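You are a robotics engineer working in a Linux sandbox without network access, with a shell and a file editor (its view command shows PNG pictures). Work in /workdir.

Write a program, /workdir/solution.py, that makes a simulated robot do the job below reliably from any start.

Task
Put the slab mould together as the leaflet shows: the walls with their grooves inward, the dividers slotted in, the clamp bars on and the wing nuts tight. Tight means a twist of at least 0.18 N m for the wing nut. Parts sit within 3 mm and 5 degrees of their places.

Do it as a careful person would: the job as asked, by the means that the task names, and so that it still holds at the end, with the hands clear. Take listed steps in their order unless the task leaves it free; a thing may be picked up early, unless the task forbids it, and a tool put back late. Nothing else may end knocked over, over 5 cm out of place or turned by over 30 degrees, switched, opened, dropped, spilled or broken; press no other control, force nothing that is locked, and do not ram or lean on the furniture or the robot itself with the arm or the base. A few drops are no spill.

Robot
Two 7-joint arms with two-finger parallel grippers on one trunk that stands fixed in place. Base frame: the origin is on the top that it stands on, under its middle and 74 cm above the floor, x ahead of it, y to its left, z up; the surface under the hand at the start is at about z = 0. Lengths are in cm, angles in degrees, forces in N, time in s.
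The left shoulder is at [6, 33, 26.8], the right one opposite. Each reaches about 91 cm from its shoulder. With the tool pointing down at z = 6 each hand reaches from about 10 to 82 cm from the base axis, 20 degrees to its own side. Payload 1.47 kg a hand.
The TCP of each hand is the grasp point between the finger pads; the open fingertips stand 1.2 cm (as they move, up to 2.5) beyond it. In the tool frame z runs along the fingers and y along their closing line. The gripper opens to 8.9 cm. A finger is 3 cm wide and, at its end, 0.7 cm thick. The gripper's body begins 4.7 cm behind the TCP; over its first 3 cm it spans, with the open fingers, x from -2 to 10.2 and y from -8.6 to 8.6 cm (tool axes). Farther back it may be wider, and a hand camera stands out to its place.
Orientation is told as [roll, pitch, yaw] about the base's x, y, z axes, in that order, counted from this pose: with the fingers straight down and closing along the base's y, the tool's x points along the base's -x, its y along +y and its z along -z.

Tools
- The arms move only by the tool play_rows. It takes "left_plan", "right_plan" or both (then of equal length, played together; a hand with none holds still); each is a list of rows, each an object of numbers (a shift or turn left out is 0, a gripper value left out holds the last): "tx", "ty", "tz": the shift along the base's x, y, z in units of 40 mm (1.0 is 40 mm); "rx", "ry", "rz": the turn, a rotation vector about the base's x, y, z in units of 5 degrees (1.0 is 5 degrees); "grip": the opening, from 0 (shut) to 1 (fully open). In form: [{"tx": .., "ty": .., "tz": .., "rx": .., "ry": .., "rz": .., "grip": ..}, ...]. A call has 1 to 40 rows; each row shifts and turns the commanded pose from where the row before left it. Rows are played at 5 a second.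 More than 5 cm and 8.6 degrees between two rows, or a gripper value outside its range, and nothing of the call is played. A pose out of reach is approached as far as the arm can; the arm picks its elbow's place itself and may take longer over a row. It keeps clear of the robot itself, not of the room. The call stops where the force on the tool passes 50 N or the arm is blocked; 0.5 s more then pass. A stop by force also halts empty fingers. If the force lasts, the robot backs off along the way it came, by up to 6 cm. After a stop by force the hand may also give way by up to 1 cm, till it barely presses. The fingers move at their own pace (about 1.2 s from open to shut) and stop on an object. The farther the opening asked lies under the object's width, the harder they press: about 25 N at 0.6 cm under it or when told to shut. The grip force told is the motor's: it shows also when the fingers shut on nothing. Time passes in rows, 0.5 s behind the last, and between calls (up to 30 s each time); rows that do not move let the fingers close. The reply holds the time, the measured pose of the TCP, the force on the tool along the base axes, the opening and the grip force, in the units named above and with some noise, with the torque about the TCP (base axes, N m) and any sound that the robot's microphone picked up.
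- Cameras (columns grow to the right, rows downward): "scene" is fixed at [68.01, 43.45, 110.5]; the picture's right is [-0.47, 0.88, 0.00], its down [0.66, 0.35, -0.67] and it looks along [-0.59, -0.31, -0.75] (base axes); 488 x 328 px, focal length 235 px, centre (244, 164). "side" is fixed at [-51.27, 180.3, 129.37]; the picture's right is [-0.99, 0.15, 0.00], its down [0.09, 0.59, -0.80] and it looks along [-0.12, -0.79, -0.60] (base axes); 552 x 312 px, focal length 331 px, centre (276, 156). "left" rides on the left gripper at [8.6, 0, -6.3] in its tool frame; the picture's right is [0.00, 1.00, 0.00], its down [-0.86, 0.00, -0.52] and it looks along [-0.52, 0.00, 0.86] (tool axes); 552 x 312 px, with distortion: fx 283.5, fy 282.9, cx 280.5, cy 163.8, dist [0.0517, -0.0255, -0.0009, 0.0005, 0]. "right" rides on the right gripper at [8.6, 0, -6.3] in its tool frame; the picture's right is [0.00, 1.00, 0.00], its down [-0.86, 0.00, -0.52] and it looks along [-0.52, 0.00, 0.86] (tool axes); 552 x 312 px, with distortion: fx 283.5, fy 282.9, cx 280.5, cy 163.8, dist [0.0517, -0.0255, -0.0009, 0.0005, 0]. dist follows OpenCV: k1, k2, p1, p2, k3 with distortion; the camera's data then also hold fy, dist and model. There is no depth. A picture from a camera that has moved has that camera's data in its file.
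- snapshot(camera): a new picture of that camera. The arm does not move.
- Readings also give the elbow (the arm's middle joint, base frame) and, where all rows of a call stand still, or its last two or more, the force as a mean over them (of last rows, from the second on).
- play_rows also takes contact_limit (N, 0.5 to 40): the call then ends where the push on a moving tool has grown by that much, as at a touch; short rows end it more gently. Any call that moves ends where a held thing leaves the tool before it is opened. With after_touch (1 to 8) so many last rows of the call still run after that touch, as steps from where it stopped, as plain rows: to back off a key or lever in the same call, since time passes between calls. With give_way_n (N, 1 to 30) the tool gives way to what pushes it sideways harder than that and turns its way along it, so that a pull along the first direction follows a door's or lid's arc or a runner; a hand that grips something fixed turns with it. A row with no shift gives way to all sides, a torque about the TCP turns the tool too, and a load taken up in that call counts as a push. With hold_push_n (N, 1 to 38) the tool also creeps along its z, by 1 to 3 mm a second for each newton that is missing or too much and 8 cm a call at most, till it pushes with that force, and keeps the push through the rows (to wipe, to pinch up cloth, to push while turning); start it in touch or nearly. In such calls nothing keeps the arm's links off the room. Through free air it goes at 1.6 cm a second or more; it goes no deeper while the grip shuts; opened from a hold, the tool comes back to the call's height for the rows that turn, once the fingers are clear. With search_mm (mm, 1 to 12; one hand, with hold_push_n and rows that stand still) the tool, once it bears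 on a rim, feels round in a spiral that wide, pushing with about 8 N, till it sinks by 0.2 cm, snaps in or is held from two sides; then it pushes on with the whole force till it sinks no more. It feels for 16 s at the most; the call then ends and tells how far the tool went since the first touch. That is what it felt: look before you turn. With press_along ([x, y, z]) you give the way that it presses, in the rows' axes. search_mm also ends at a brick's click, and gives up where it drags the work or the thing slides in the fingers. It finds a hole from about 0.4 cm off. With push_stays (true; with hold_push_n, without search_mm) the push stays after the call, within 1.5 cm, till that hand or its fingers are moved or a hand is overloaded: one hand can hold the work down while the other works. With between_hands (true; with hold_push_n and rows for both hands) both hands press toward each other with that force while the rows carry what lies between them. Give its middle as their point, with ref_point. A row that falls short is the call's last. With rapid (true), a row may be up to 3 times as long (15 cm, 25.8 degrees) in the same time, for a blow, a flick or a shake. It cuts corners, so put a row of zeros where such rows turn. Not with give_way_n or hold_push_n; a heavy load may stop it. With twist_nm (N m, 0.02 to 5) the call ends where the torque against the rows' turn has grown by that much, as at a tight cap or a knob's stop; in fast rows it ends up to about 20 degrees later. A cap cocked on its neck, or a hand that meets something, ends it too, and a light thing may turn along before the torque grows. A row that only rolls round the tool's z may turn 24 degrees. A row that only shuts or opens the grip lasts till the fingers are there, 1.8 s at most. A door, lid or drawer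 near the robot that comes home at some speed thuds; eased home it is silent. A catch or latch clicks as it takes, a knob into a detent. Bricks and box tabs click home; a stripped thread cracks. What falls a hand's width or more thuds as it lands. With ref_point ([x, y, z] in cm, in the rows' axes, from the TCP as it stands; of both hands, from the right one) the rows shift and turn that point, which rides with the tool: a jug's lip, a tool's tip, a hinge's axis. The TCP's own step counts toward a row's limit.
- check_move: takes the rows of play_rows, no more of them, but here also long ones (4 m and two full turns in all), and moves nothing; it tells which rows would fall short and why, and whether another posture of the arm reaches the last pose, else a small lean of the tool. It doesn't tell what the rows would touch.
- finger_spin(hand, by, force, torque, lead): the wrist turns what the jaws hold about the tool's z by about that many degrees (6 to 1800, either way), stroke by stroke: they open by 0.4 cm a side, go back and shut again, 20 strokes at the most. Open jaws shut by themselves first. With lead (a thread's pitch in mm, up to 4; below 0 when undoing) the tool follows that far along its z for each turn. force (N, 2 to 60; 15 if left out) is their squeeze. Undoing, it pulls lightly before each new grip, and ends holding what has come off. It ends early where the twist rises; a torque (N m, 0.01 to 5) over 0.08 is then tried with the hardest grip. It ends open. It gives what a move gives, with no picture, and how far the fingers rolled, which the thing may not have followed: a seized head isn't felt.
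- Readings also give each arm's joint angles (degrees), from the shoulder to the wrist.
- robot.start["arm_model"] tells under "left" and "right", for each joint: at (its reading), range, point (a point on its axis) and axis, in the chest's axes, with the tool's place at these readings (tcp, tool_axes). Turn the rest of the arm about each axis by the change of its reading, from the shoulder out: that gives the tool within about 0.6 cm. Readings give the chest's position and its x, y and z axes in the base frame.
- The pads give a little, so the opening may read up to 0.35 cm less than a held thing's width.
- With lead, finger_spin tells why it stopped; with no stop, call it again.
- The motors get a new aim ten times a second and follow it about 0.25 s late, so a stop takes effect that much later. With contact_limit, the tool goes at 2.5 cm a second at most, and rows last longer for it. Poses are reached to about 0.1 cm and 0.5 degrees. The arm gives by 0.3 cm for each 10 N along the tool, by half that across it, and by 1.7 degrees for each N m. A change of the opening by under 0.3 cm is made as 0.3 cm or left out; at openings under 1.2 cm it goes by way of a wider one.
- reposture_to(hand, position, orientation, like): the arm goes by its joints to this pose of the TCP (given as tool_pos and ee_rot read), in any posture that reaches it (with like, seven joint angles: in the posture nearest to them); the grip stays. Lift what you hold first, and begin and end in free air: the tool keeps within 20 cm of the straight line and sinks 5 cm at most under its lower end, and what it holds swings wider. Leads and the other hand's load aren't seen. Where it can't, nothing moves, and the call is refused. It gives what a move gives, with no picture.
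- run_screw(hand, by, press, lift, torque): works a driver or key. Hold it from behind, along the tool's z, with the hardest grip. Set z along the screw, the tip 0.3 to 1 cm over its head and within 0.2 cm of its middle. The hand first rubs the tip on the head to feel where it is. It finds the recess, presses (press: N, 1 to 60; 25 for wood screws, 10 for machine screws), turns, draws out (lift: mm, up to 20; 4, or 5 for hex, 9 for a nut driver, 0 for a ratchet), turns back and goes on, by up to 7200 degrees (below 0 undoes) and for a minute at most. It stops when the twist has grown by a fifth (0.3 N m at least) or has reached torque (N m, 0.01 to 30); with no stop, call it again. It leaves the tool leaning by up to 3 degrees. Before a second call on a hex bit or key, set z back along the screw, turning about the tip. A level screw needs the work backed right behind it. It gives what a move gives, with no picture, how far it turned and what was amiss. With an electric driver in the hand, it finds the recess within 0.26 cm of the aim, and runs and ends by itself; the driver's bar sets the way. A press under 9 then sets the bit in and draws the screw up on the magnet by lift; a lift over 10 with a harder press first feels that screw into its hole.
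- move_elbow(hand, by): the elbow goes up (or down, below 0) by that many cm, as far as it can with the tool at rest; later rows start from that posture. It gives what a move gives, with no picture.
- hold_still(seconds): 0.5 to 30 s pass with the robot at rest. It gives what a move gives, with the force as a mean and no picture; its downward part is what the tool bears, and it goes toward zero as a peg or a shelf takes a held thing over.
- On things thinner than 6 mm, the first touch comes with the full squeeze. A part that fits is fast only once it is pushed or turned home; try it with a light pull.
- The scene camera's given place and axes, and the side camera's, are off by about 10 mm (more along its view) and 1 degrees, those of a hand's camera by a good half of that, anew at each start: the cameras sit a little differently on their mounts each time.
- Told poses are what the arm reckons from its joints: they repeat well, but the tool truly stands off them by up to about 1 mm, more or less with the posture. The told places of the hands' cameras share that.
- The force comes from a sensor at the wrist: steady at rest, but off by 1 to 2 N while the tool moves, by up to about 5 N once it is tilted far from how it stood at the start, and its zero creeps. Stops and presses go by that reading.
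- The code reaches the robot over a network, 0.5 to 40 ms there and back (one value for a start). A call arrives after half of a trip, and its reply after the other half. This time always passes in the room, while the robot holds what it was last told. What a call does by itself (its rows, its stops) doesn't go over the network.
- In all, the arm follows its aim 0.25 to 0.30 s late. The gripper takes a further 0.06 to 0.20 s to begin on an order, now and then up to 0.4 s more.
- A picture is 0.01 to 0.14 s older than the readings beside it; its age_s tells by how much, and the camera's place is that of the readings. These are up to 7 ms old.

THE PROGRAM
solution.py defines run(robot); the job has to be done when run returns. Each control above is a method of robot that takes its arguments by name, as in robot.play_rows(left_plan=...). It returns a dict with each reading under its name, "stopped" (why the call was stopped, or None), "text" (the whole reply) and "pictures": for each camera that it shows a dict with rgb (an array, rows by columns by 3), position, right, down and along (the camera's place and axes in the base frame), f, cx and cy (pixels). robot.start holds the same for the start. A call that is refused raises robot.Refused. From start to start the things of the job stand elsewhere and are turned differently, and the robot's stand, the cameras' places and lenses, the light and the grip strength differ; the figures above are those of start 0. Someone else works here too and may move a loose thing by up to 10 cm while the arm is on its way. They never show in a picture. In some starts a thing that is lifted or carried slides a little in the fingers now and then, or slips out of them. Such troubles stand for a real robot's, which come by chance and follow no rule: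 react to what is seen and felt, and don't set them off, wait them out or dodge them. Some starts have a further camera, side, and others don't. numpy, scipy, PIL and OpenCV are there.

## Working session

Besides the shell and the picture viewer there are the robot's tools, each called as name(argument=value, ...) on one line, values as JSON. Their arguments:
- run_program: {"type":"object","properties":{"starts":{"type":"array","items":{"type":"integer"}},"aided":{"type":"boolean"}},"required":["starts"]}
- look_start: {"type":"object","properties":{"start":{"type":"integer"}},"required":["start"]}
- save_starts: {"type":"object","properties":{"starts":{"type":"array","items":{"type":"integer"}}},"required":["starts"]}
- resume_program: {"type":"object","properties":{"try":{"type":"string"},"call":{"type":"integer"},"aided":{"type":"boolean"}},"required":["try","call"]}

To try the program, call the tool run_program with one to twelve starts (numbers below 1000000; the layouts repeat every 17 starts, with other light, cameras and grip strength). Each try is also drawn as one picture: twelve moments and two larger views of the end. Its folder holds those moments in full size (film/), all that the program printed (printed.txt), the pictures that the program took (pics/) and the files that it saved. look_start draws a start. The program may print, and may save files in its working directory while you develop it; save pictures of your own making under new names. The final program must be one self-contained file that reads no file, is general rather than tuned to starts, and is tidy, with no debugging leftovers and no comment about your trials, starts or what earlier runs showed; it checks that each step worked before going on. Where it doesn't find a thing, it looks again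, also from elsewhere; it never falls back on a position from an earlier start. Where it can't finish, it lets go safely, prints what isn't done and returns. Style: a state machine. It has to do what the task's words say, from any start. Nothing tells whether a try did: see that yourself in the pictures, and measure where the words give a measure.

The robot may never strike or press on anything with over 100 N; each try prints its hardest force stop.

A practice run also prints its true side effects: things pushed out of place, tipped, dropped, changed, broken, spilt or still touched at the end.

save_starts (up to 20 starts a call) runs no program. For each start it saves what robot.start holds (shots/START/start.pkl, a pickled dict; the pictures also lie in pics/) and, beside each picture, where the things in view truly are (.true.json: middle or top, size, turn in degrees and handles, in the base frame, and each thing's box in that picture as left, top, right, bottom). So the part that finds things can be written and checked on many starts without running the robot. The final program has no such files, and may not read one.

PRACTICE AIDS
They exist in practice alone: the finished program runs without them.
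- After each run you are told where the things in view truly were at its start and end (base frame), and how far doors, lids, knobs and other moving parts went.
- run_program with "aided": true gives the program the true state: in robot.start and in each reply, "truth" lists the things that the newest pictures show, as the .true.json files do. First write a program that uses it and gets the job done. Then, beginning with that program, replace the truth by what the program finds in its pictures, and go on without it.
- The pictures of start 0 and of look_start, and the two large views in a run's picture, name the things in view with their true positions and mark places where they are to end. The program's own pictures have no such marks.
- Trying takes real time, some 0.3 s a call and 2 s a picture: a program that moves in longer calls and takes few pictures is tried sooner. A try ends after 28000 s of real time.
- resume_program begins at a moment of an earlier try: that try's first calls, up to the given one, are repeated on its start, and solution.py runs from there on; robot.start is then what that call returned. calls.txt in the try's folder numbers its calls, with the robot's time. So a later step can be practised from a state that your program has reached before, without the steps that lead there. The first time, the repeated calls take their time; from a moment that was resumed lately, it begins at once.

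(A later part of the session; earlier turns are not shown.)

```bash
cd /workdir; for f in fa_mould g_room; do cat src/$f.py; done
```

```text
# ---------------------------------------------------------------- the mould

STROKE_OPENING = 4.4


class Place:
    """Where a part belongs on the base.

    From the entry height down to its home, it has only a fine play. Just beside the entry it finds a level rest.
    """

    def __init__(self, kind, pose, entry):
        self.kind, self.pose, self.entry = kind, pose, entry
        self.home = THREAD_TOP if kind is NUT else pose.p[2]
        self.rest = pose(-3 * np.sign(pose.p[1]) * Y) if kind is NUT else pose.at_height(entry)(-0.7 * Y)
        self.turns = range(0, 360, 30) if kind is NUT else (0,) if kind.grooves else (0, 180)
        self.sweep = range(0, -211, -30) if kind is NUT else (0,)
        self.thing = None


def leaflet_steps():
    """The places of the parts, step by step as the leaflet shows them."""
    return [[Place(LONG_WALL, flat(0, 8.8 * side, PLATE_TOP, 90 + 90 * side), PLATE_TOP + 0.8) for side in (1, -1)],
            [Place(SHORT_WALL, flat(9.0 * side, 0, PLATE_TOP, 90 * side), RIM) for side in (1, -1)],
            [Place(TWO_SLOT, flat(0, 0, FLOOR_TOP), RIM)],
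            [Place(ONE_SLOT, flat(CELL * side, 0, FLOOR_TOP, 90), RIM) for side in (1, -1)],
            [Place(BAR, flat(9.0 * side, 0, RIM, 90), STUD_TOP) for side in (1, -1)],
            [Place(NUT, flat(x, y, RIM + BAR.height), STUD_TOP) for x, y in STUDS]]


class Mould:
    """The base and the parts that have been put on it. Each wing nut is tried for tightness twice, crosswise."""

    def __init__(self, pose):
        self.base = Thing(BASE, pose)
        self.level = 0.0
        self.steps = leaflet_steps()
        self.untried = [self.steps[-1][corner] for corner in (0, 3, 1, 2)] * 2

    @property
    def places(self):
        return [place for step in self.steps for place in step]

    @property
    def things(self):
        return [self.base] + [place.thing for place in self.places if place.thing]

    def open_places(self):
        """The empty places of the first step that isn't done."""
        return next(filter(None, ([place for place in step if not place.thing] for step in self.steps)), [])

    def target(self, place, turn=0):
        """The pose for a part, lined up with the grooves that take its ends."""
        pose = self.base.pose @ place.pose.turned(turn * Z)
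        grooves = [thing.pose(groove) for thing in self.things for groove in thing.kind.grooves]
        ends = pose(np.outer((-0.5, 0.5), place.kind.length * X))
        near = [groove for end in ends for groove in grooves if np.linalg.norm((groove - end)[:2]) < 0.5]
        if len(near) != 2:
            return pose
        return flat(*np.mean(near, 0)[:2], pose.p[2], heading(near[1] - near[0]))

    def measure(self, views, scenery, doubt=1.0):
        """Fits the mould to new views, as a whole and then part by part; returns the parts that don't show."""
        things = [Thing(thing.kind, thing.pose.raised(self.level - self.base.pose.p[2])) for thing in self.things]
        scenery = [thing for thing in scenery if thing not in self.things]
        whole = Group(things, (doubt, doubt, 0.08, 0.07, 0.07, 3 * doubt))
        fit(views, [whole], scenery)
        log('  mould q %.2f n %d' % (whole.quality, whole.seen.sum()), whole.total, whole.spread)
        if whole.quality < 0.5:
            raise Trouble("the mould is not where it was")
        singles = [Group([thing], (0.05, 0.05, 0, 0, 0, 0.2)) for thing in things if thing.kind.outlines]
        fit(views, singles, scenery, reaches=(2, 1.5))
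        log('   singles', [(g.things[0].kind.name[:5], round(g.quality, 2), int(g.seen.sum()), g.total[[0, 1, 5]].round(3).tolist()) for g in singles])
        for known, thing in zip(self.things, things):
            height = known.pose.p[2] - self.base.pose.p[2] + things[0].pose.p[2]
            thing.pose = flat(*thing.pose.p[:2], height, thing.pose.yaw)
        for known, thing in zip(self.things, things):
            known.pose = thing.pose
        return [self.things[things.index(group.things[0])] for group in singles
                if group.seen.sum() > 40 and group.quality < 0.4]

    def contains(self, place, thing):
        """Whether a part sits in a place; a wing nut need only be on its stud."""
        target = self.target(place)
        if thing.kind is NUT:
            return thing.pose.R[2, 2] > 0.9 and np.all(np.abs(thing.pose.p - target.p) < (0.35, 0.35, 1.0))
        gaps = [(thing.pose @ symmetry).gap(target) for symmetry in thing.kind.symmetries]
        return any(np.linalg.norm(shift) < 0.25 and np.linalg.norm(turn) < 3 for shift, turn in gaps)


# ---------------------------------------------------------------- keeping clear

TRUNK = Boxes.column(0, 0, 5.6, 0, 5) + Boxes.column(0, 0, 5.0, 5, 16) + Boxes.column(0, 0, 2.5, 16, 100)
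WRIST_MARGIN = 10.0
DETOUR = np.array([25, 20, 0, 25, 25, 25, 25])


def descent(height, end):
    """Poses straight down from a height to a pose, without that."""
    return [end.at_height(z) for z in np.arange(height, end.p[2] + 0.1, -4.0)]


class Room:
    """What stands around the arms, and ways that keep clear of it."""

    def __init__(self, arms):
        self.arms = arms
        self.fixtures = Boxes()
        self.mould, self.loose, self.free_spots = None, [], []
        self.chance = np.random.default_rng(0)

    @property
    def things(self):
        return (self.mould.things if self.mould else []) + self.loose

    def other(self, arm):
        return self.arms[1 - self.arms.index(arm)]

    def obstacles(self, arm, without=(), other_arm=True):
        """Everything that this arm could hit; the other arm may be left out if it is to be parked."""
        other = self.other(arm)
        boxes = BENCH + TRUNK + self.fixtures + joined(t.boxes for t in self.things if t not in without)
        boxes += other.pedestal + Boxes.column(*other.chain.shoulder[:2], 12.5, 17, 36)
        return boxes + other.boxes(1.5) if other_arm else boxes

    @staticmethod
    def gap(arm, pose, hand_boxes, obstacles, wrist_margin=WRIST_MARGIN):
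        """Clearance of an arm with its tool at a pose; minus infinity where it can't get there."""
        joints = arm.chain.solve(pose)
        if joints is None or arm.chain.margin(joints) < wrist_margin:
            return -math.inf
        return min(hand_boxes.placed(pose).distance(obstacles + arm.pedestal.grown(0.7)),
                   arm.chain.links(joints).distance(obstacles) + 1.0)

    def effort(self, arm, pose, opening, thing=None):
        """How awkward it is to come down to a pose with the fingers open; infinite where it can't be done."""
        hand, obstacles = gripper_boxes(opening, 0.7), self.obstacles(arm, [thing], other_arm=False)
        if any(self.gap(arm, via, hand, obstacles) < 0.1 for via in (pose, pose.raised(2.5))):
            return math.inf
        clearance = self.gap(arm, pose.backed(7), hand, obstacles)
        if clearance < 0.5:
            return math.inf
        joints = arm.chain.solve(pose)
        return max(0, 30 - arm.chain.margin(joints)) / 6 + max(0, 3 - clearance) / 2 + abs(joints[3] - 120) / 60

    @staticmethod
    def within_reach(arm, pose):
        """The pose, drawn toward the shoulder if it would stretch the arm."""
        inward = unit((arm.chain.shoulder - pose.p) * [1, 1, 0])
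        for pull in np.arange(0, 20, 1.5):
            joints = arm.chain.solve(pose.moved(pull * inward))
            if joints is not None and joints[3] > 36:
                return pose.moved(pull * inward)
        return pose

    @staticmethod
    def plain_routes(arm, goal):
        """Straight to the goal; or up, across and down, the lowest first."""
        start, chain = arm.pose, arm.chain
        arc = chain.arc(chain.solve(start, loosely=True), chain.solve(goal))
        shares = np.linspace(0, 1, len(arc) + 2)[1:-1]
        chord = [Pose(start.p + share * (goal.p - start.p), via.R) for share, via in zip(shares, arc)]
        inward = [via.moved(12 * math.sin(math.pi * share) * unit((chain.shoulder - via.p) * [1, 1, 0]))
                  for share, via in zip(shares, arc)]
        yield [], chord, []
        for height, track in itertools.product(np.arange(max(start.p[2], goal.p[2]), 52, 4.0), (chord, arc, inward)):
            yield descent(height, start)[::-1], [via.at_height(height) for via in track], descent(height, goal)

    def detours(self, arm, goal):
        """Up, across by way of a posture chosen at random, and down."""
        start, chain = arm.pose, arm.chain
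        for attempt in range(150):
            tops = [end.raised(self.chance.choice([0, 4, 8, 12, 16])) for end in (start, goal)]
            first, last = (chain.solve(top, loosely=True) for top in tops)
            if first is not None and last is not None:
                middle = (first + last) / 2 + self.chance.normal(size=7) * DETOUR * min(1, 0.3 + attempt / 40)
                across = chain.arc(first, middle) + [chain.frames(middle)[0]] + chain.arc(middle, last)
                yield descent(tops[0].p[2], start)[::-1], across, descent(tops[1].p[2], goal)

    def way(self, arm, goal):
        """Poses that lead safely to the goal, each with its clearance."""
        obstacles, hand = self.obstacles(arm), arm.hand_boxes
        first, last = arm.chain.solve(arm.pose, loosely=True), arm.chain.solve(goal)
        if first is None or last is None:
            raise Trouble(f"a pose is out of the {arm.hand} hand's reach")
        at_start, at_goal = (hand.placed(pose).distance(obstacles) - 0.3 for pose in (arm.pose, goal))
        makers = (self.detours, self.plain_routes) if arm.balked else (self.plain_routes, self.detours)
        for need, route in ((need, route) for need in (2.0, 0.8) for make in makers for route in make(arm, goal)):
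            leasts = min(need, at_start), need, min(need, at_goal)
            way, joints = [], [first]
            for via, least in ((via, least) for stretch, least in zip(route, leasts) for via in stretch):
                via = self.within_reach(arm, via)
                gap = self.gap(arm, via, hand, obstacles, 2)
                if gap < least:
                    break
                way.append((via, gap))
                joints.append(arm.chain.solve(via))
            else:
                if np.abs(np.diff(joints + [last], axis=0)).max() < 45:
                    return way + [(goal, 0.0)]
        raise Trouble(f"no free way was found for the {arm.hand} hand")

    def go(self, arm, goal):
        """Moves along a free way, in legs between which the elbow is brought back."""
        way, leg = self.way(arm, goal), []
        arm.balked = True
        for via, gap in way:
            leg.append(via)
            if via is goal or len(leg) >= 7 and gap > 4:
                arm.follow(leg)
                if via is not goal:
                    arm.straighten()
                leg = []
        arm.balked = False

    def back_out(self, arm):
        """Feels a hand up and toward its own side of the room, after a move that went wrong."""
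        if arm.pose.p[2] < 18:
            arm.feel((18 - arm.pose.p[2]) * Z, limit=10, step=0.5)
        if arm.balked:
            home = arm.chain.shoulder + 36 * unit((arm.pose.p - arm.chain.shoulder) * [1, 1, 0])
            arm.feel(6 * unit(home - arm.pose.p), limit=10, step=0.5)
        arm.straighten()

    def park(self, arm):
        """Takes an arm out of the other's way, as far to its own side as the room allows."""
        side = np.sign(arm.chain.shoulder[1])
        hand, obstacles = arm.hand_boxes, self.obstacles(arm)
        for azimuth in side * np.array([85, 65, 45, 25, 5, -15, -30, -45]):
            for radius in (32, 26):
                goal = Pose(arm.chain.shoulder * [1, 1, 0] + radius * direction(azimuth) + 34 * Z,
                            tool_axes(azimuth + 180))
                if np.linalg.norm(goal.p - arm.pose.p) < 1:
                    return
                if self.gap(arm, goal, hand, obstacles) > 3:
                    with contextlib.suppress(Trouble):
                        return self.go(arm, goal)
        raise Trouble(f"no place was found to park the {arm.hand} arm")

    def view(self, arm):
        """A new picture of this arm's camera."""
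        picture = arm.link.call("snapshot", camera=arm.hand)["pictures"][arm.hand]
        fingers = finger_boxes(arm.opening).grown(0.15).placed(arm.pose)
        return View(picture, arm.eye, TRUNK + self.other(arm).boxes() + arm.pedestal + fingers)

    def viewpoints(self, arm, point, distance, count, slants=(CAMERA_SLANT, 15, 45, 0, 55)):
        """Up to so many safe poses from which the camera sees a point, spread round it."""
        hand = arm.hand_boxes
        obstacles = self.obstacles(arm, other_arm=False)
        screens = self.fixtures + TRUNK + arm.pedestal + self.other(arm).pedestal
        azimuth, poses = heading(point - arm.chain.shoulder), []
        for roll in range(20, 341, 20):
            for slant in slants:
                pose = looking_at(point, distance, azimuth + roll, slant)
                if (self.gap(arm, pose, hand, obstacles, 17) > 2.5
                        and not screens.hide(point[None], pose(CAMERA_AT))[0]):
                    poses.append(pose)
                    break
        picks = sorted({int((index + 0.5) * len(poses) / count) for index in range(count)})
        poses = [poses[index] for index in picks] if poses else []
        return poses if (arm.pose.yaw + 180 - azimuth) % 360 < 180 else poses[::-1]

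    def views_from(self, arm, poses):
        """Pictures from those of the poses that can be reached."""
        views = []
        if poses:
            self.park(self.other(arm))
        for pose in poses:
            with contextlib.suppress(Trouble):
                self.go(arm, pose)
                views.append(self.view(arm))
        return views
```

```bash
cd /workdir; cat src/ga_grips.py; cat build.sh devlog.py exp5.py exp7.py res.sh lg.sh off.py
```

```text
# ---------------------------------------------------------------- grips

class Grip:
    """A way to hold a part: the tool's pose in the part's frame, the width held and the opening before.

    A low grip needs the fingertips just above what the part lies on.
    """

    def __init__(self, pose, width, opening, cost, low=False, symmetry=Pose()):
        self.pose, self.width, self.opening, self.cost, self.low = pose, width, opening, cost, low
        self.symmetry = symmetry

    def mirrored(self, symmetry):
        return Grip(symmetry @ self.pose, self.width, self.opening, self.cost, self.low, symmetry)

    def fits(self, width):
        return max(self.width - 0.4, 0.15) < width < self.width + 0.35

    def leaves_room_for(self, other):
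        """Whether a second hand can hold the part at the same time, and come and go."""
        if self.pose.R[:, 2] @ other.pose.R[:, 2] < -0.75:
            return False
        ours, theirs = (joined(gripper_boxes(grip.opening).placed(grip.pose.backed(back)) for back in (0, 4))
                        for grip in (self, other))
        return ours.distance(theirs) > 0.45


def side_grips(kind, quarters, offsets, leans):
    """Grips from the long sides of a part, off its middle toward the camera, with the tool's pitch and roll."""
    grips = []
    for quarter, yaw, offset, (pitch, roll) in itertools.product(quarters, (0, 180), offsets, leans):
        width, height = (kind.height, kind.width) if quarter % 180 else (kind.width, kind.height)
        opening, R = width + (1.0 if roll else 1.5), tool_axes(yaw, pitch, roll)
        lowest = min(0.2, height / 4) + 1.5 * abs(R[2, 0]) + (opening / 2 + 0.7) * abs(R[2, 1])
        if lowest < 0.85 * height:
            tip = (max(height - 2.7, lowest) - height / 2) * Z - offset * direction(yaw)
            pose = Pose(kind.middle, spin(quarter * X)) @ Pose(tip, R).backed(finger_reach(width))
            cost = abs(pitch) / 8 + (pitch < 0) + abs(roll) / 3 + abs(offset - offsets[0]) / 3
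            grips.append(Grip(pose, width, opening, cost, low=height < 1 or roll != 0))
    return grips


def nut_grips(nut, twists):
    """Grips from above on a nut as it lies; without a twist the fingers close on the ends of its wings."""
    corners, hub, grips = nut.pose(NUT_PIECES.reshape(-1, 3)), nut.pose(0.7 * Z), []
    for twist, offset, pitch in itertools.product(twists, (-0.9, -0.5, 0, 0.5, 0.9), (0, 12, -12, 22, -22)):
        yaw = nut.pose.yaw + 90 + twist
        across, R = (corners - hub) @ direction(yaw + 90), tool_axes(yaw, pitch)
        width, shift = np.ptp(across), offset * direction(yaw) + (across.max() + across.min()) / 2 * direction(yaw + 90)
        tip = Pose(hub + shift, R).at_height(corners[:, 2].min() + 0.12 + 1.5 * abs(R[2, 0]))
        bite = min(-tip.local(hub)[2], 1.5 - abs(tip.local(hub)[0]))
        if bite > 0.3:
            cost = abs(pitch) / 6 + abs(offset) / 2 + 6 * max(0, 0.55 - bite) + abs(wrap(twist, 180)) / 45
            grips.append(Grip(nut.pose.inv() @ tip.backed(finger_reach(width)), width, width + 1.0, cost, low=True))
    return grips


SEATING_GRIPS = {kind: side_grips(kind, [0], offsets, [(pitch, 0) for pitch in (0, 12, -12, 24)]) for kind, offsets in (
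    (LONG_WALL, (1.6, 4.0)), (SHORT_WALL, (1.5, 4.0)), (TWO_SLOT, (1.5, 4.0)), (ONE_SLOT, (2.4, 4.5)), (BAR, (4.6, 7.0)))}
SEATING_GRIPS[NUT] = [Grip(Pose(1.3 * Z, TOOL_DOWN).backed(finger_reach(NUT.width)), NUT.width, 1.5, 0.0)]


def passing_grips(kind, leans):
    """Grips from all sides and all along a part, for a hand that only passes it on."""
    far = kind.length / 2 - 2.2
    return side_grips(kind, range(0, 360, 90), (3.5, far, 0, -3.5, -far), leans)


# ---------------------------------------------------------------- planning

class Hold:
    """One hand's share in moving a part. The hand that seats it has a place, and the turn that the part gets there."""

    def __init__(self, arm, grip, cost, place=None, turn=0):
        self.arm, self.grip, self.cost, self.place, self.turn = arm, grip, cost, place, turn

    def mirrored(self, symmetry):
        return Hold(self.arm, self.grip.mirrored(symmetry), self.cost, self.place, self.turn)


class Plan:
    """How a part gets to its place, or else to a better spot: the holds, and its poses where two hands meet."""

    def __init__(self, thing, holds, meetings=(), spot=None):
        self.thing, self.holds, self.meetings, self.spot = thing, list(holds), list(meetings), spot


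def cheapest_first(holds):
    return sorted((hold for hold in holds if hold.cost < math.inf), key=lambda hold: hold.cost)


class Planner:
    """Chooses hands and grips."""

    def __init__(self, room):
        self.room = room
        self.failed_picks = []

    def pick_cost(self, arm, grip, thing):
        pose = thing.pose @ grip.pose
        if pose.R[2, 2] > -0.5:
            return math.inf
        failures = sum(np.linalg.norm(pose.p - other.p) < 1.2 and (pose.R * other.R).sum() > 2.9 for other in self.failed_picks)
        return grip.cost + 3 * failures + 6 * (1 + pose.R[2, 2]) + self.room.effort(arm, pose, grip.opening, thing)

    def picks(self, thing, grips):
        return cheapest_first(Hold(arm, grip, self.pick_cost(arm, grip, thing)) for arm in self.room.arms for grip in grips)

    def puts(self, places, thing=None):
        """All the holds with which a part can be seated in one of the places."""
        @functools.cache
        def effort(arm, grip, place, turn):
            opening = STROKE_OPENING if place.kind is NUT else grip.opening
            return self.room.effort(arm, self.room.mould.target(place, turn) @ grip.pose, opening, thing)

        return cheapest_first(
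            Hold(arm, grip, grip.cost + max(effort(arm, grip, place, (turn + more) % 360) for more in place.sweep), place, turn)
            for arm in self.room.arms for place in places for grip in SEATING_GRIPS[place.kind] for turn in place.turns)

    def plan(self, places, things):
        """The simplest plan that brings one of the things to one of the places, or None."""
        puts = self.puts(places)
        direct = []
        for thing in things:
            thing.relabel()
            for pick in self.picks(thing, SEATING_GRIPS[thing.kind]):
                direct += [(pick.cost + put.cost - pick.grip.cost, Plan(thing, [put])) for put in puts
                           if put.arm is pick.arm and put.grip is pick.grip]
        if direct:
            return min(direct, key=lambda each: each[0])[1]
        ways = (self.pass_nut, self.set_aside) if places[0].kind is NUT else (self.pass_once, self.pass_twice)
        return next(filter(None, (way(thing, puts) for way in ways for thing in things)), None)

    def relay(self, thing, chains, tries=12):
        """A plan for the cheapest chain of holds whose hands can meet."""
        chains = (chain for chain in sorted(chains, key=lambda chain: sum(hold.cost for hold in chain))
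                  if all(giver.grip.leaves_room_for(taker.grip) for giver, taker in zip(chain, chain[1:])))
        meeting = functools.cache(lambda giver, taker: self.meeting(thing, giver, taker))
        for chain in itertools.islice(chains, tries):
            if all(meeting(*pair) for pair in zip(chain, chain[1:])):
                return Plan(thing, chain, [meeting(*pair) for pair in zip(chain, chain[1:])])
        return None

    @staticmethod
    def takers(puts):
        """For each hand and grip its best put, on every side of the part that is alike."""
        best = {(put.arm, put.grip): put for put in puts[::-1]}
        return [put.mirrored(symmetry) for put in best.values() for symmetry in put.place.kind.symmetries]

    def any_picks(self, thing):
        leans = [(0, 0), (24, 0), (-24, 0), (0, 12), (0, -12), (0, 18), (0, -18)]
        return self.picks(thing, passing_grips(thing.kind, leans))[:16]

    def pass_once(self, thing, puts, picks=None):
        pairs = itertools.product(self.any_picks(thing) if picks is None else picks, self.takers(puts))
        return self.relay(thing, [(pick, put) for pick, put in pairs if pick.arm is not put.arm])

    def pass_twice(self, thing, puts):
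        between = [Hold(arm, grip, grip.cost) for arm in self.room.arms for grip in passing_grips(thing.kind, [(0, 0)])]
        chains = []
        for pick in self.any_picks(thing)[:6]:
            seconds = [hold for hold in between if hold.arm is not pick.arm and pick.grip.leaves_room_for(hold.grip)]
            chains += [(pick, second, put) for second in seconds for put in self.takers(puts)
                       if put.arm is pick.arm and put.grip.cost < 2]
        return self.relay(thing, chains, 24)

    def pass_nut(self, nut, puts):
        return self.pass_once(nut, puts, self.picks(nut, nut_grips(nut, (0, 180))))

    def set_aside(self, nut, puts):
        """A plan that lays a nut where a hand can take it that needn't also screw it on."""
        givers = {self.room.other(put.arm) for put in puts}
        for pick in self.picks(nut, nut_grips(nut, range(0, 360, 30)))[:6]:
            options = []
            for spot, turn in itertools.product(self.room.free_spots, range(0, 360, 30)):
                laid = Thing(NUT, nut.pose.turned(turn * Z, nut.middle).moved(spot + 0.6 * Z - nut.middle))
                cost = self.room.effort(pick.arm, laid.pose @ pick.grip.pose, pick.grip.opening + 2, nut)
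                if cost < math.inf:
                    grips = [grip for grip in nut_grips(laid, (0, 180)) if grip.cost < 0.25]
                    cost += min((self.pick_cost(arm, grip, laid) for arm in givers for grip in grips), default=math.inf)
                    options.append((cost + np.linalg.norm(spot - nut.middle) / 30, laid.pose))
            cost, spot = min(options, key=lambda each: each[0], default=(math.inf, None))
            if cost < math.inf:
                return Plan(nut, [pick], spot=spot)
        return None

    def meeting(self, thing, giver, taker):
        """A pose of a part in which both hands can hold it, low and not over the mould; None if there is none."""
        wrists = [hold.grip.pose(-20 * Z) for hold in (giver, taker)]
        up = -unit(giver.grip.pose.R[:, 2] + taker.grip.pose.R[:, 2])
        side = unit(np.cross(up, wrists[0] - wrists[1]))
        upright = Pose((giver.grip.pose.p + taker.grip.pose.p) / 2, np.c_[np.cross(side, up), side, up]).inv()
        facing = heading(giver.arm.chain.shoulder - taker.arm.chain.shoulder)
        mould = self.room.mould.base.pose.p

        def awkwardness(option):
            x, y, z, swing = option
            over_mould = max(0, 21 - math.hypot(x - mould[0], y - mould[1]))
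            return z / 8 + abs(swing) / 60 + over_mould / 4 + np.linalg.norm((x, y) - thing.middle[:2]) / 40

        @functools.cache
        def clear(arm):
            return self.room.obstacles(arm, [thing], other_arm=False)

        options = itertools.product((24, 32, 40), range(-28, 29, 8), (11, 17, 25), (0, 25, -25, 50, -50, 80, -80))
        for x, y, z, swing in sorted(options, key=awkwardness):
            pose = flat(x, y, z, facing + swing) @ upright
            if thing.kind.boxes.placed(pose).distance(clear(giver.arm)) < 3:
                continue
            bodies = []
            for hold in (giver, taker):
                tool, hand = pose @ hold.grip.pose, gripper_boxes(hold.grip.opening)
                if any(self.room.gap(hold.arm, via, hand, clear(hold.arm), 17) < 2.5 for via in (tool, tool.backed(7))):
                    break
                bodies.append((hold.arm.chain.links(hold.arm.chain.solve(tool)), hand.placed(tool)))
            else:
                (links, hand), (other_links, other_hand) = bodies
                if min(links.distance(other_links + other_hand), hand.distance(other_links)) > 2:
                    return pose
        return None
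#!/bin/bash
# usage: build.sh [extra dev files]; without extras: the final program (log lines stripped)
cd /workdir
if [ $# -eq 0 ]; then cat src/*.py | grep -v '^\s*log(' > solution.py; else cat src/*.py "$@" > solution.py; fi
cat src/*.py > tmp/lib.py


# ================= dev only
import pickle, time
np.set_printoptions(precision=3,suppress=True,linewidth=200)
OUT=open('out.txt','w')
def log(*a): print(*a,file=OUT,flush=True)
def st(tag,a): log(tag,a.hand,a.pose.p,a.read('ee_rot'),a.read('joint angles'),'F',a.read('contact_force'),'T',a.read('wrist_torque'),'w',a.opening,a.read('grasp_force'))
SHOTS=[]; TAG=['']
_view=Room.view
def _v(self,arm):
    v=_view(self,arm); r=arm.link.reading
    SHOTS.append(dict(hand=arm.hand,tag=TAG[0],picture=r['pictures'][arm.hand],reading={k:x for k,x in r.items() if k not in('pictures','text')})); v.number=len(SHOTS)-1
    return v
Room.view=_v
_ti=Trouble.__init__
def _t(self,*a): log('   TROUBLE',*a); Exception.__init__(self,*a)
Trouble.__init__=_t
_rep=Arm.reposture
def _r(self,goal): log('   reposture',self.hand,self.read('joint angles')); _rep(self,goal)
Arm.reposture=_r
def dump(robot): pickle.dump(dict(shots=SHOTS,start={k:v for k,v in robot.start.items() if k!='pictures'}),open('shots.pkl','wb'))
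_arr=Arm.arrive
def _a(self,rows,goal):
    j=self.read('joint angles')
    try: _arr(self,rows,goal)
    except Trouble:
        log('     from',j,'goal',goal.p,self.chain.solve(goal,True)); st('     at',self); log('     ',said(self.link.reading['text'])); raise
Arm.arrive=_a
import io, base64, zlib
CALLS=[0]
_call=Link.call
def _c(self,name,**k):
    r=_call(self,name,**k); CALLS[0]+=1; return r
Link.call=_c
def _named():
    d={k:v for k,v in globals().items() if isinstance(v,(type,Kind)) and getattr(v,'__module__','')==Kind.__module__}
    return d
class _P(pickle.Pickler):
    def persistent_id(s,o):
        if isinstance(o,Link): return 'link'
        if isinstance(o,View): return 'view'
        return s.names.get(id(o))
def save_state(job,state):
    f=io.BytesIO(); p=_P(f); p.names={id(v):k for k,v in _named().items()}; job.reading={k:x for k,x in job.arms[0].link.reading.items() if k not in('pictures','text','truth')}; p.dump((job,state.__name__))
    STATES[CALLS[0]]=base64.b64encode(zlib.compress(f.getvalue())).decode()
STATES={}
def load_state(robot,text):
    link=Link(robot)
    class U(pickle.Unpickler):
        def persistent_load(s,k): return link if k=='link' else None if k=='view' else globals()[k]
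    job,name=U(io.BytesIO(zlib.decompress(base64.b64decode(text)))).load()
    job.views=[]
    return job,getattr(job,name)
def dump(robot):
    pickle.dump(dict(shots=SHOTS,start={k:v for k,v in robot.start.items() if k!='pictures'}),open('shots.pkl','wb'))
    pickle.dump(STATES,open('states.pkl','wb'))
RESUME=None
JOB=[None]
def STOP(job,state): return False
_ls=load_state
def load_state(robot,text):
    job,state=_ls(robot,text)
    for t in job.room.things+([job.plan.thing] if job.plan else []): t.views=[v for v in t.views if v]
    job.room.__dict__.setdefault('chance',np.random.default_rng(0))
    for a in job.arms: a.__dict__.setdefault('balked',False)
    m=job.room.mould
    if m:
        m.__dict__.setdefault('untried',[m.steps[-1][c] for c in (0,3,1,2)]*2)
        for p in m.places: p.home=THREAD_TOP if p.kind is NUT else p.pose.p[2]
    return job,state
def said(t): return ' | '.join(l for l in t.split('\n') if not l.startswith(('left_','right_','chest','clock')) and 'joints allow' not in l)[:400]

def run(robot):
    if RESUME: CALLS[0]=RESUME[0]; job,state=load_state(robot,RESUME[1])
    else: job=Job(robot); state=job.look_around
    t0=time.time(); JOB[0]=job
    try:
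        while state:
            save_state(job,state)
            TAG[0]=state.__name__; log('==',state.__name__,'call',CALLS[0],'real',round(time.time()-t0),'clock',job.arms[0].link.reading['clock'],'shot',len(SHOTS))
            if STOP(job,state): break
            try: state=state()
            except Trouble as trouble: state=job.setback(state,trouble)
        log('end',round(time.time()-t0),len(SHOTS),'setbacks',job.all_setbacks)
    except Exception:
        import traceback; log(traceback.format_exc()); print(traceback.format_exc())
    finally: dump(robot)

def STOP(job,state): return state.__name__=='choose'
#!/bin/bash
# usage: res.sh RUN CALL [exp]  -> solution.py that resumes there
cd /workdir; python - "$1" "$2" <<'P'
import pickle,sys
S=pickle.load(open(f'runs/{sys.argv[1]}/states.pkl','rb')); c=int(sys.argv[2])
open('tmp/resume.py','w').write(f'\nRESUME=({c},{S[c]!r})\n')
P
./build.sh devlog.py tmp/resume.py ${3:-exp5.py}
#!/bin/bash
# compact log: lg.sh RUN [from-call] [grep -v pattern]
sed -e 's/np.float64(\([^)]*\))/\1/g; s/array(\(\[[^]]*\]\))/\1/g; s/  */ /g; s/\[ /[/g; s/ ,/,/g; s/ \]/]/g' runs/$1/out.txt | awk -v c=${2:-0} '/^== /{on=($4>=c)} on' | grep -v -E "reposture|notches|singles|standing|^ ?$|^== carry${3:+|$3}" | cut -c1-${W:-200}
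import sys,json,glob,os,pickle,time
exec(open('/workdir/tmp/lib.py').read())
log=print
from montage import montage
np.set_printoptions(precision=3,suppress=True,linewidth=200)
CAM=Pose([8.64,0,-6.24],np.c_[[0,1,0],[-.8552,0,-.5182],[-.5182,0,.8552]])
def load_view(png,eye,opening=8.87):
    j=json.load(open(png[:-4]+'.json')); j['rgb']=cv2.imread(png)[...,::-1].copy()
    v=View(j,eye,Boxes()); v.robot_boxes=gripper_boxes(opening).placed(v.told@CAM.inv()).grown(.2); v.name=os.path.basename(png); return v
def draw(v,things,k=2,reach=1.5,gamma=.8,others=()):
    im=cv2.resize(((v.rgb[...,::-1]/255.)**gamma*255).astype(np.uint8),None,fx=k,fy=k,interpolation=cv2.INTER_CUBIC)
    c=v.colours()
    for t in things:
        m=Match(v,c,t,joined(o.boxes for o in list(things)+list(others) if o is not t).grown(.15),reach)
        for p,h in zip(v.project(m.points),m.hits):
            cv2.circle(im,tuple(((p+.5)*k-.5).round().astype(int)),1 if k>2 else 0,(0,255,0) if h else (0,0,255),-1)
    return im
def edge_report(views,thing,others=()):
    """mean outward offset in cm for every straight edge"""
    o=thing.outline; key=np.round(np.c_[o.outward,(o.points*o.outward).sum(1),o.points[:,2]],2); acc={}
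    for v in views:
        m=Match(v,v.colours(),thing,joined(x.boxes for x in others if x is not thing).grown(.15),2)
        rate=(m.pull*(o.outward[m.index]@thing.pose.R.T)).sum(1)
        for i,d,r,s in zip(m.index,m.offset,rate,m.strength):
            if s>3: acc.setdefault(tuple(key[i]),[]).append((d/r,d))
    for k,a in sorted(acc.items()):
        a=np.array(a)
        if len(a)>8: print('  n',np.array(k[:2]),'at',k[3],'z',k[4],'N',len(a),'cm %.3f px %.2f mad %.2f'%(np.median(a[:,0]),np.median(a[:,1]),np.median(abs(a[:,1]-np.median(a[:,1])))))
class FakeRobot:
    def __init__(s,start): s.start=start
def load_shots(path,eyes=None):
    D=pickle.load(open(path,'rb')); link=Link(FakeRobot(D['start'])); arms=[Arm(link,h) for h in HANDS]
    eyes=eyes or {h:Eye() for h in HANDS}; V=[]
    for s in D['shots']:
        link.reading.update(s['reading']); a=arms[HANDS.index(s['hand'])]; o=arms[1-HANDS.index(s['hand'])]
        fingers=finger_boxes(a.opening)
        v=View(s['picture'],eyes[s['hand']],TRUNK+o.boxes()+a.pedestal+fingers.placed(a.pose).grown(.15)); v.hand=s['hand']; v.truth=s['reading'].get('truth',[]); v.tag=s.get('tag'); v.tool=a.pose; V.append(v)
    return V,eyes,arms,D
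def gray(a,k=1):
    lo,hi=np.percentile(a,[.2,99.9]); im=np.clip((a-lo)/(hi-lo),0,1)*255
    return cv2.resize(cv2.cvtColor(im.astype(np.uint8),cv2.COLOR_GRAY2BGR),None,fx=k,fy=k)
def all_truth(V):
    T=[]
    for v in V:
        for t in v.truth:
            if not any(t['name']==u['name'] and np.allclose(t['centre'],u['centre'],atol=.3) for u in T): T.append(t)
    return T
import base64,zlib,io
def state_of(run,call,link=None):
    S=pickle.load(open(f'runs/{run}/states.pkl','rb'))
    class U(pickle.Unpickler):
        def persistent_load(s,k): return link if k=='link' else None if k=='view' else globals()[k]
    return U(io.BytesIO(zlib.decompress(base64.b64decode(S[call])))).load()[0]
def load_run(run,call):
    job=state_of(run,call); V,eyes,arms,D=load_shots(f'runs/{run}/shots.pkl',{a.hand:a.eye for a in job.arms})
    for a in job.arms: a.link=arms[0].link
    return V,job

def job_at(run,call):
    D=pickle.load(open(f'runs/{run}/shots.pkl','rb')); link=Link(FakeRobot(D['start'])); job=state_of(run,call,link)
    link.reading.update(getattr(job,'reading',{})); upgrade(job); return job
def put(arm,pose,opening=None):
    r=arm.link.reading; r[arm.hand+'_tool_pos']=pose.p; r[arm.hand+'_ee_rot']=Rotation.from_matrix(pose.R@TOOL_DOWN).as_euler('xyz',degrees=True); r[arm.hand+'_joint angles']=arm.chain.solve(pose,True)
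    if opening is not None: r[arm.hand+'_gripper_width']=opening

def upgrade(job):
    job.room.__dict__.setdefault('chance',np.random.default_rng(0))
    for a in job.arms: a.__dict__.setdefault('balked',False)
    m=job.room.mould
    if m:
        m.__dict__.setdefault('untried',[m.steps[-1][c] for c in (0,3,1,2)]*2)
        for p in m.places: p.home=THREAD_TOP if p.kind is NUT else p.pose.p[2]
```

```bash
cd /workdir; for f in e_camera f_find; do cat src/$f.py; done
```

```text
# ---------------------------------------------------------------- pictures

class Eye:
    """What has been learnt about a hand's camera: how it sits on its mount, and its colour cast."""

    def __init__(self):
        self.error = np.zeros(6)
        self.balance = np.ones(3, np.float32)

    @property
    def correction(self):
        return Pose(self.error[:3], spin(self.error[3:]))


class View:
    """One picture of a hand's camera, with the robot's parts that stood in its way."""

    def __init__(self, picture, eye, robot_boxes):
        self.rgb = np.asarray(picture["rgb"], np.uint8)
        self.eye, self.robot_boxes = eye, robot_boxes
        axes = np.c_[picture["right"], picture["down"], picture["along"]]
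        self.told = Pose(picture["position"], Rotation.from_matrix(axes).as_matrix())
        self.focal = np.array([picture["f"], picture.get("fy", picture["f"])], float)
        self.centre = np.array([picture["cx"], picture["cy"]], float) - 0.5
        self.lens = np.array(picture.get("dist", np.zeros(5)), float)
        self.size = np.array(self.rgb.shape[1::-1])

    @property
    def pose(self):
        return self.told @ self.eye.correction

    def colours(self, blur=0.7):
        return cv2.GaussianBlur(self.rgb * self.eye.balance, (0, 0), blur)

    def project(self, points):
        """Pixels of points; those behind the camera or far off its axis land outside the picture."""
        local = self.pose.local(points)
        x, y = np.moveaxis(local[..., :2] / np.maximum(local[..., 2:], 1e-3), -1, 0)
        k1, k2, p1, p2, k3 = self.lens
        r2 = np.minimum(x * x + y * y, 2.0)
        gain = 1 + r2 * (k1 + r2 * (k2 + r2 * k3))
        bent = np.stack([x * gain + 2 * p1 * x * y + p2 * (r2 + 2 * x * x),
                         y * gain + 2 * p2 * x * y + p1 * (r2 + 2 * y * y)], -1)
        return np.where((r2 < 2.0)[..., None], bent * self.focal + self.centre, -1000.0)

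    def within(self, pixels, border=2.0):
        return ((pixels > border) & (pixels < self.size - 1 - border)).all(-1)

    def free_mask(self, others=Boxes()):
        """1 where neither the robot nor one of the other boxes is in the picture."""
        mask = np.pad(np.ones(self.size[::-1] - 4, np.float32), 2)
        for corners in self.pose.local((self.robot_boxes + others).corners()):
            front, back = corners[corners[:, 2] > 0.5], corners[corners[:, 2] <= 0.5]
            if len(front):
                cuts = [a + (b - a) * (a[2] - 0.5) / (a[2] - b[2]) for a in front for b in back]
                points = np.vstack([front] + cuts)
                pixels = points[:, :2] / points[:, 2:] * self.focal * 1.015 + self.centre
                cv2.fillConvexPoly(mask, cv2.convexHull(pixels.round().astype(np.int32)), 0.0)
        return mask


def sample(image, pixels, how=cv2.INTER_LINEAR):
    """Values of an image at pixels given as a table (rows, columns, 2)."""
    return cv2.remap(image, pixels.astype(np.float32), None, how)


# ---------------------------------------------------------------- fitting edges

GLARE = 0.17  # pixels by which a bright face seems larger than it is


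class Match:
    """The edges in a view that lie nearest to a thing's outline."""

    def __init__(self, view, colours, thing, blockers, reach):
        outline, camera = thing.outline, view.pose
        edges = outline.seen_from(thing.pose.local(camera.p))
        points = thing.pose(edges)
        at = view.project(points)
        along = view.project(thing.pose(edges + 0.05 * outline.along)) - at
        scale = np.linalg.norm(along, axis=1) / 0.05 + 1e-9
        along /= 0.05 * scale[:, None]
        normal = along[:, ::-1] * [-1, 1]
        outward = view.project(thing.pose(edges + 0.05 * outline.outward)) - at
        normal *= np.sign((normal * outward).sum(1))[:, None]
        foot = view.project(thing.pose(edges - outline.depth[:, None] * outline.normal))
        flank = ((foot - at) * normal).sum(1)
        usable = view.within(at, reach + 3) & ((flank < 0.3) | (flank > 4) | (scale > 15))
        usable &= (outline.inset * scale > 2) | (outline.inset > 0.08) & (scale > 12) & (outline.inset * scale > 1.2)
        keep = np.flatnonzero(usable)
        blockers = blockers + view.robot_boxes + thing.boxes.grown(-0.03)
        keep = keep[~blockers.hide(thing.pose(outline.points[keep]), camera.p)]
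        self.index, self.points = keep, points[keep]
        self.crosswise = np.abs(outline.along[keep, 0]) < 0.7
        self.offset, self.strength = self._search(colours, at[keep], normal[keep], along[keep],
                                                  outline.tint[keep], reach)
        local, normal = camera.local(self.points), normal[keep]
        pull = np.c_[normal, -(normal * local[:, :2]).sum(1) / local[:, 2]] * view.focal[0] / local[:, 2:]
        self.pull = pull @ camera.R.T

    @staticmethod
    def _search(colours, at, normal, along, tint, reach):
        """Offset in pixels and strength of the best step across each point."""
        if not len(at):
            return np.zeros(0), np.zeros(0)
        offsets = np.arange(-round(2 * reach) - 2, round(2 * reach) + 3) / 2
        line = at[:, None] + offsets[:, None] * normal[:, None]
        profile = sum(sample(colours, line + side * along[:, None], cv2.INTER_CUBIC) for side in (-1, 0, 1)) / 3
        step = profile[:, :-2] - profile[:, 2:]
        size = np.linalg.norm(step, axis=2) * ((step * tint[:, None]).sum(2) > 0)
        before, peak, after = size[:, :-2], size[:, 1:-1], size[:, 2:]
        offsets = offsets[2:-2]
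        merit = peak * ((peak >= before) & (peak > after) & (before > 0) & (after > 0))
        best = np.arange(len(at)), np.argmax(merit * np.exp(-(offsets / reach) ** 2), 1)
        bend = np.minimum(before[best] - 2 * peak[best] + after[best], -1e-6)
        between = np.clip(0.25 * (before[best] - after[best]) / bend, -0.5, 0.5)
        return offsets[best[1]] + between - GLARE, merit[best]

    @property
    def hits(self):
        return (np.abs(self.offset) < 0.8) & (self.strength > 3)

    def rates(self, centre, axes):
        """How the outline's pixels move with a shift (cm) and a turn (degrees) in these axes."""
        return np.c_[self.pull @ axes, np.radians(np.cross(self.points - centre, self.pull)) @ axes]


class Group:
    """Things that a fit moves as one, and how far they may be off: 3 shifts and 3 turns in given axes."""

    def __init__(self, things, doubt, frame=None):
        self.things, self.doubt = list(things), np.maximum(np.array(doubt, float), 1e-4)
        self.frame = frame or self.things[0].pose
        self.total = np.zeros(6)
        self.seen, self.hits = np.zeros((2, 2))
        self.spread = self.doubt

    def move(self, step):
        motion = self.frame @ Pose(step[:3], spin(step[3:])) @ self.frame.inv()
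        for thing in self.things:
            thing.pose = motion @ thing.pose
        self.total += step

    @property
    def quality(self):
        """Share of the outline in sight that was found in its place."""
        return self.hits.sum() / max(self.seen.sum(), 20)

    @property
    def ends_quality(self):
        """The same for the edges that run across, which alone tell the place lengthwise."""
        return (self.hits[1] + 1) / (self.seen[1] + 2)

    @property
    def found(self):
        return self.quality > 0.5 and self.ends_quality > 0.3


RESTING = (1.0, 1.0, 0.0, 0.0, 0.0, 4.0)
MOUNT_DOUBT = np.array([0.6, 0.6, 1.2, 0.7, 0.7, 0.7])
COARSE, FINE = (7, 5, 3, 2, 1.5), (3, 2, 1.5)


def fit(views, groups, scenery=(), eyes=(), reaches=COARSE):
    """Moves the groups, and corrects the eyes, till the outlines lie on the edges in the views."""
    pictures = [view.colours() for view in views]
    moving = [thing for group in groups for thing in group.things]
    everything = moving + [thing for thing in scenery if thing not in moving]
    doubt = np.concatenate([group.doubt for group in groups] + [MOUNT_DOUBT] * len(eyes))
    for reach in reaches:
        tables, offsets, weights = [], [], []
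        for place, group in enumerate(groups):
            group.seen, group.hits = np.zeros((2, 2))
            for thing in (thing for thing in group.things if thing.kind.outlines):
                blockers = joined(other.boxes for other in everything if other is not thing).grown(0.15)
                for view, colours in zip(views, pictures):
                    match = Match(view, colours, thing, blockers, reach)
                    table = np.zeros((len(match.points), len(doubt)))
                    table[:, 6 * place:6 * place + 6] = match.rates(group.frame.p, group.frame.R)
                    if view.eye in eyes:
                        first = 6 * (len(groups) + eyes.index(view.eye))
                        table[:, first:first + 6] = -match.rates(view.pose.p, view.pose.R)
                    tables.append(table)
                    offsets.append(match.offset)
                    weights.append(np.clip((match.strength - 2) / 8, 0, 1) / 0.5 ** 2)
                    group.seen += np.bincount(match.crosswise, minlength=2)
                    group.hits += np.bincount(match.crosswise, match.hits, 2)
        table, offset, weight = np.vstack(tables), np.concatenate(offsets), np.concatenate(weights)
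        total = np.concatenate([group.total for group in groups] + [eye.error for eye in eyes])
        step = np.zeros(len(doubt))
        for scale in np.geomspace(reach, reach / 5, 5):
            trust = weight / (1 + ((offset - table @ step) / scale) ** 2)
            normal = table.T @ (table * trust[:, None]) + np.diag(doubt ** -2)
            step = np.linalg.solve(normal, table.T @ (trust * offset) - total / doubt ** 2)
        spread = np.sqrt(np.diag(np.linalg.inv(normal))).reshape(-1, 6)
        for group, own, own_spread in zip(groups, step.reshape(-1, 6), spread):
            group.move(own)
            group.spread = own_spread
        for eye, own in zip(eyes, step.reshape(-1, 6)[len(groups):]):
            eye.error = eye.error + own


# ---------------------------------------------------------------- finding things

def warmth(colours):
    return (colours[..., 0] - colours[..., 2]) / (colours[..., 0] + colours[..., 2] + 10)


def not_brown(colours):
    return -np.clip(warmth(colours), 0, 0.4)


def paleness(colours):
    high, low = colours.max(-1), colours.min(-1)
    return np.clip(low / (high + 5), 0.55, 0.85) + 0.1 * np.log(low + 20)


def tinted(tint):
    return lambda colours: np.log(np.maximum(colours @ tint.astype(np.float32), 0) + 25)


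class TopView:
    """A feature of the pictures, gathered on a level plane."""

    def __init__(self, views, feature, frame, halves, step, hiding=Boxes()):
        self.frame, self.step = frame, step
        self.counts = np.round(np.array(halves) / step).astype(int)
        xs, ys = (np.arange(-count, count + 1) * step for count in self.counts)
        points = frame(np.stack(np.meshgrid(xs, ys, [0.0]), -1)[:, :, 0])
        total, self.weight = np.zeros((2, len(ys), len(xs)), np.float32)
        for view in views:
            pixels = view.project(points)
            rays = view.pose.p - points
            trust = sample(view.free_mask(hiding), pixels) * (30 * rays[..., 2] / (rays * rays).sum(-1)) ** 2
            total += trust * sample(feature(view.colours()), pixels)
            self.weight += trust
        known = self.weight > 0.01
        self.values = total / np.maximum(self.weight, 1e-6)
        self.values[~known] = np.median(self.values[known]) if known.any() else 0

    def place(self, column, line):
        return self.frame(np.r_[(np.array([column, line]) - self.counts) * self.step, 0])

    def search(self, pairs, angles, count, apart=2.0):
        """Best places for a pattern of patches (x, y, length, width): in each pair the first outshines the second."""
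        side = int(np.hypot(*self.counts)) + 1
        border = int(max(max(abs(x), abs(y)) for pair in pairs for x, y, _, _ in pair) / self.step) + 1
        inner, found = 2 * side + 1, []
        for angle in angles:
            turn = spin(angle * Z)[:2, :2]
            warp = np.c_[turn, self.counts - turn @ np.full(2, side + border)]
            turned = cv2.warpAffine(self.values, warp, (inner + 2 * border,) * 2, borderMode=cv2.BORDER_REPLICATE,
                                    flags=cv2.INTER_LINEAR | cv2.WARP_INVERSE_MAP)
            means = {size: cv2.blur(turned, tuple(2 * int(extent / self.step / 2) + 1 for extent in size))
                     for size in {patch[2:] for pair in pairs for patch in pair}}

            def mean(patch):
                left, top = (border + round(at / self.step) for at in patch[:2])
                return means[patch[2:]][top:top + inner, left:left + inner]

            steps = [mean(bright) - mean(dark) for bright, dark in pairs]
            score = 0.75 * functools.reduce(cv2.min, steps) + 0.25 / len(steps) * sum(steps)
            for _ in range(count):
                _, best, _, at = cv2.minMaxLoc(score)
                cv2.circle(score, at, round(apart / self.step), -9.0, -1)
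                centre = self.place(*warp @ np.r_[np.add(at, border), 1])
                found.append((best, Pose(centre, self.frame.R @ spin(angle * Z))))
        best_apart = []
        for score, pose in sorted(found, key=lambda each: -each[0]):
            if all(np.linalg.norm(pose.p - other.p) > apart for _, other in best_apart):
                best_apart.append((score, pose))
                if len(best_apart) == count:
                    break
        return best_apart


def strip_pattern(length, width):
    """A strip that outshines its sides, third by third, and what lies beyond its ends."""
    third, core, flank = length / 3, 0.7 * width, 0.5
    pairs = [((x * third, 0, third, core), (x * third, side * (width / 2 + 0.45), third, flank))
             for x in (-1, 0, 1) for side in (-1, 1)]
    return pairs + [((end * (length / 2 - 0.7), 0, 0.8, core), (end * (length / 2 + 0.7), 0, 0.8, core))
                    for end in (-1, 1)]


def find_base(views):
    """The base, roughly and up to a quarter turn: a pale square within a brown frame."""
    pairs = [((7 * x, 7 * y) + size, (10.3 * x, 10.3 * y) + size)
             for x, y, size in ((1, 0, (2, 13)), (-1, 0, (2, 13)), (0, 1, (13, 2)), (0, -1, (13, 2)))]
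    plan = TopView(views, not_brown, flat(30, 0, FLOOR_TOP), (70, 100), 0.4)
    score, pose = plan.search(pairs, np.arange(0, 90, 3), 1)[0]
    return pose.at_height(0) if score > 0.12 else None


def find_leaflet(views, base):
    """The middle of the leaflet's foot, with y pointing away from the reader."""
    pairs = [((x, 1.2, 13, 1.2), (x, -0.9, 13, 0.8)) for x in (-13.5, 0, 13.5)]
    pairs += [((end * 19, 1.5, 2.4, 2), (end * 23.5, 0.5, 2.4, 2)) for end in (-1, 1)]
    plan = TopView(views, paleness, base, (40, 40), 0.4)
    score, pose = plan.search(pairs, np.arange(0, 360, 1.5), 1)[0]
    return pose if score > 0.05 else None


def leaflet_boxes(foot):
    """The leaning leaflet with its stand, and the room's wall behind it."""
    sheet = Boxes.spanning((-22.5, 22.5, 0, 8, 0, 30)).placed(Pose(R=spin(-26.8 * X)))
    return (sheet + Boxes.spanning((-22.5, 22.5, 12, 20, 0, 27), (-200, 200, 19.5, 40, 0, 150))).placed(foot)


def white_balance(views, base, eye):
    """Learns a camera's colour cast from the mould's white floor."""
    grid = np.linspace(-6, 6, 9)
    points = base(np.stack(np.meshgrid(grid, grid, [FLOOR_TOP]), -1).reshape(-1, 3))
    seen = [np.zeros((0, 3))]
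    for view in views:
        if view.eye is eye:
            pixels = view.project(points)[None]
            seen.append(sample(view.rgb, pixels)[sample(view.free_mask(), pixels) > 0.99])
    seen = np.vstack(seen)
    seen = seen[(seen.max(1) < 250) & (seen.min(1) > 60)]
    if len(seen) > 20:
        eye.balance = np.median(seen.mean(1, keepdims=True) / seen, 0).astype(np.float32)


def notch_evidence(views, thing, scenery):
    """How clearly the grooves or slots show that a part would have on its upper side."""
    gaps = thing.outline.gaps
    if not len(gaps):
        return 0.13
    feature = tinted(thing.outline.tint[0])
    blockers = joined(other.boxes for other in scenery if other is not thing)
    points = thing.pose(np.r_[gaps, gaps + 1.2 * X, gaps - 1.2 * X])
    total = weight = 0.0
    for view in views:
        pixels = view.project(points)
        usable = view.within(pixels) & ~(blockers + view.robot_boxes).hide(points, view.pose.p)
        usable = usable.reshape(3, -1).all(0)
        if usable.any():
            values = sample(feature(view.colours(0.3)), pixels[None]).reshape(3, -1)
            trust = np.linalg.norm(thing.pose.p - view.pose.p) ** -4
            total += trust * (values[1:].mean(0) - values[0])[usable].sum()
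            weight += trust * usable.sum()
    return total / weight if weight else 0.0


def right_way_round(views, thing, kinds, axes, scenery):
    """Of the parts that have a thing's shape, half turned or not, the one whose notches show best."""
    poses = [thing.pose] + [thing.pose @ Pose().turned(180 * axis, thing.kind.middle) for axis in axes]
    options = [Thing(kind, pose) for kind in kinds for pose in poses]
    log('    notches', [round(notch_evidence(views, option, scenery), 2) for option in options])
    return max(options, key=lambda option: notch_evidence(views, option, scenery))


LOOSE = (1.0, 1.0, 0.3, 0.3, 1.0, 4.0)


def find_standing(views, kinds, frame, halves, scenery, count):
    """Parts of like shape that stand upright on a level frame."""
    kind, found = kinds[0], []
    plan = TopView(views, tinted(kind.outlines[0].tint[0]), frame.raised(kind.height), halves, 0.15)
    for score, pose in plan.search(strip_pattern(kind.length, kind.width), np.arange(0, 180, 1.5), count):
        thing = Thing(kind, pose.raised(-kind.height))
        group = Group([thing], LOOSE)
        fit(views, [group], scenery, reaches=FINE)
        log('  standing', kind.name, '%.2f %.2f' % (score, group.quality), thing.pose.p, round(thing.pose.yaw, 1))
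        apart = joined(other.boxes for other in scenery).distance(thing.boxes) > -0.1
        if score > 0.15 and group.found and apart:
            found.append(right_way_round(views, thing, kinds, [Z], scenery))
    return found


def holder_boxes(parts, bench, width, rim):
    """The holder of a row of parts: its plate, which begins by the rim's width before the first part, and its pegs."""
    first = min(parts, key=lambda part: abs(bench.local(part.pose.p)[0]))
    frame = flat(*first.pose.p, heading(first.pose.R[:, 0] * np.sign(first.pose.R[:, 0] @ bench.R[:, 1])))
    away = -np.sign(frame.local(bench.p)[1])
    boxes = Boxes.spanning((-17, 11, -rim * away, (width - rim) * away, -HOLDER_TOP, -0.1)).placed(frame)
    for part in parts:
        half = part.kind.width / 2 + 0.65
        boxes += Boxes.spanning(*[(x - 0.75, x + 0.75, -half, half, 0, 1.1) for x in (-5.5, 5.5)]).placed(part.pose)
    free_spots = frame([(x, away * (share * width - rim), 0) for x in (-11.5, 0) for share in (0.25, 0.5, 0.75)])
    return boxes, list(free_spots)
```

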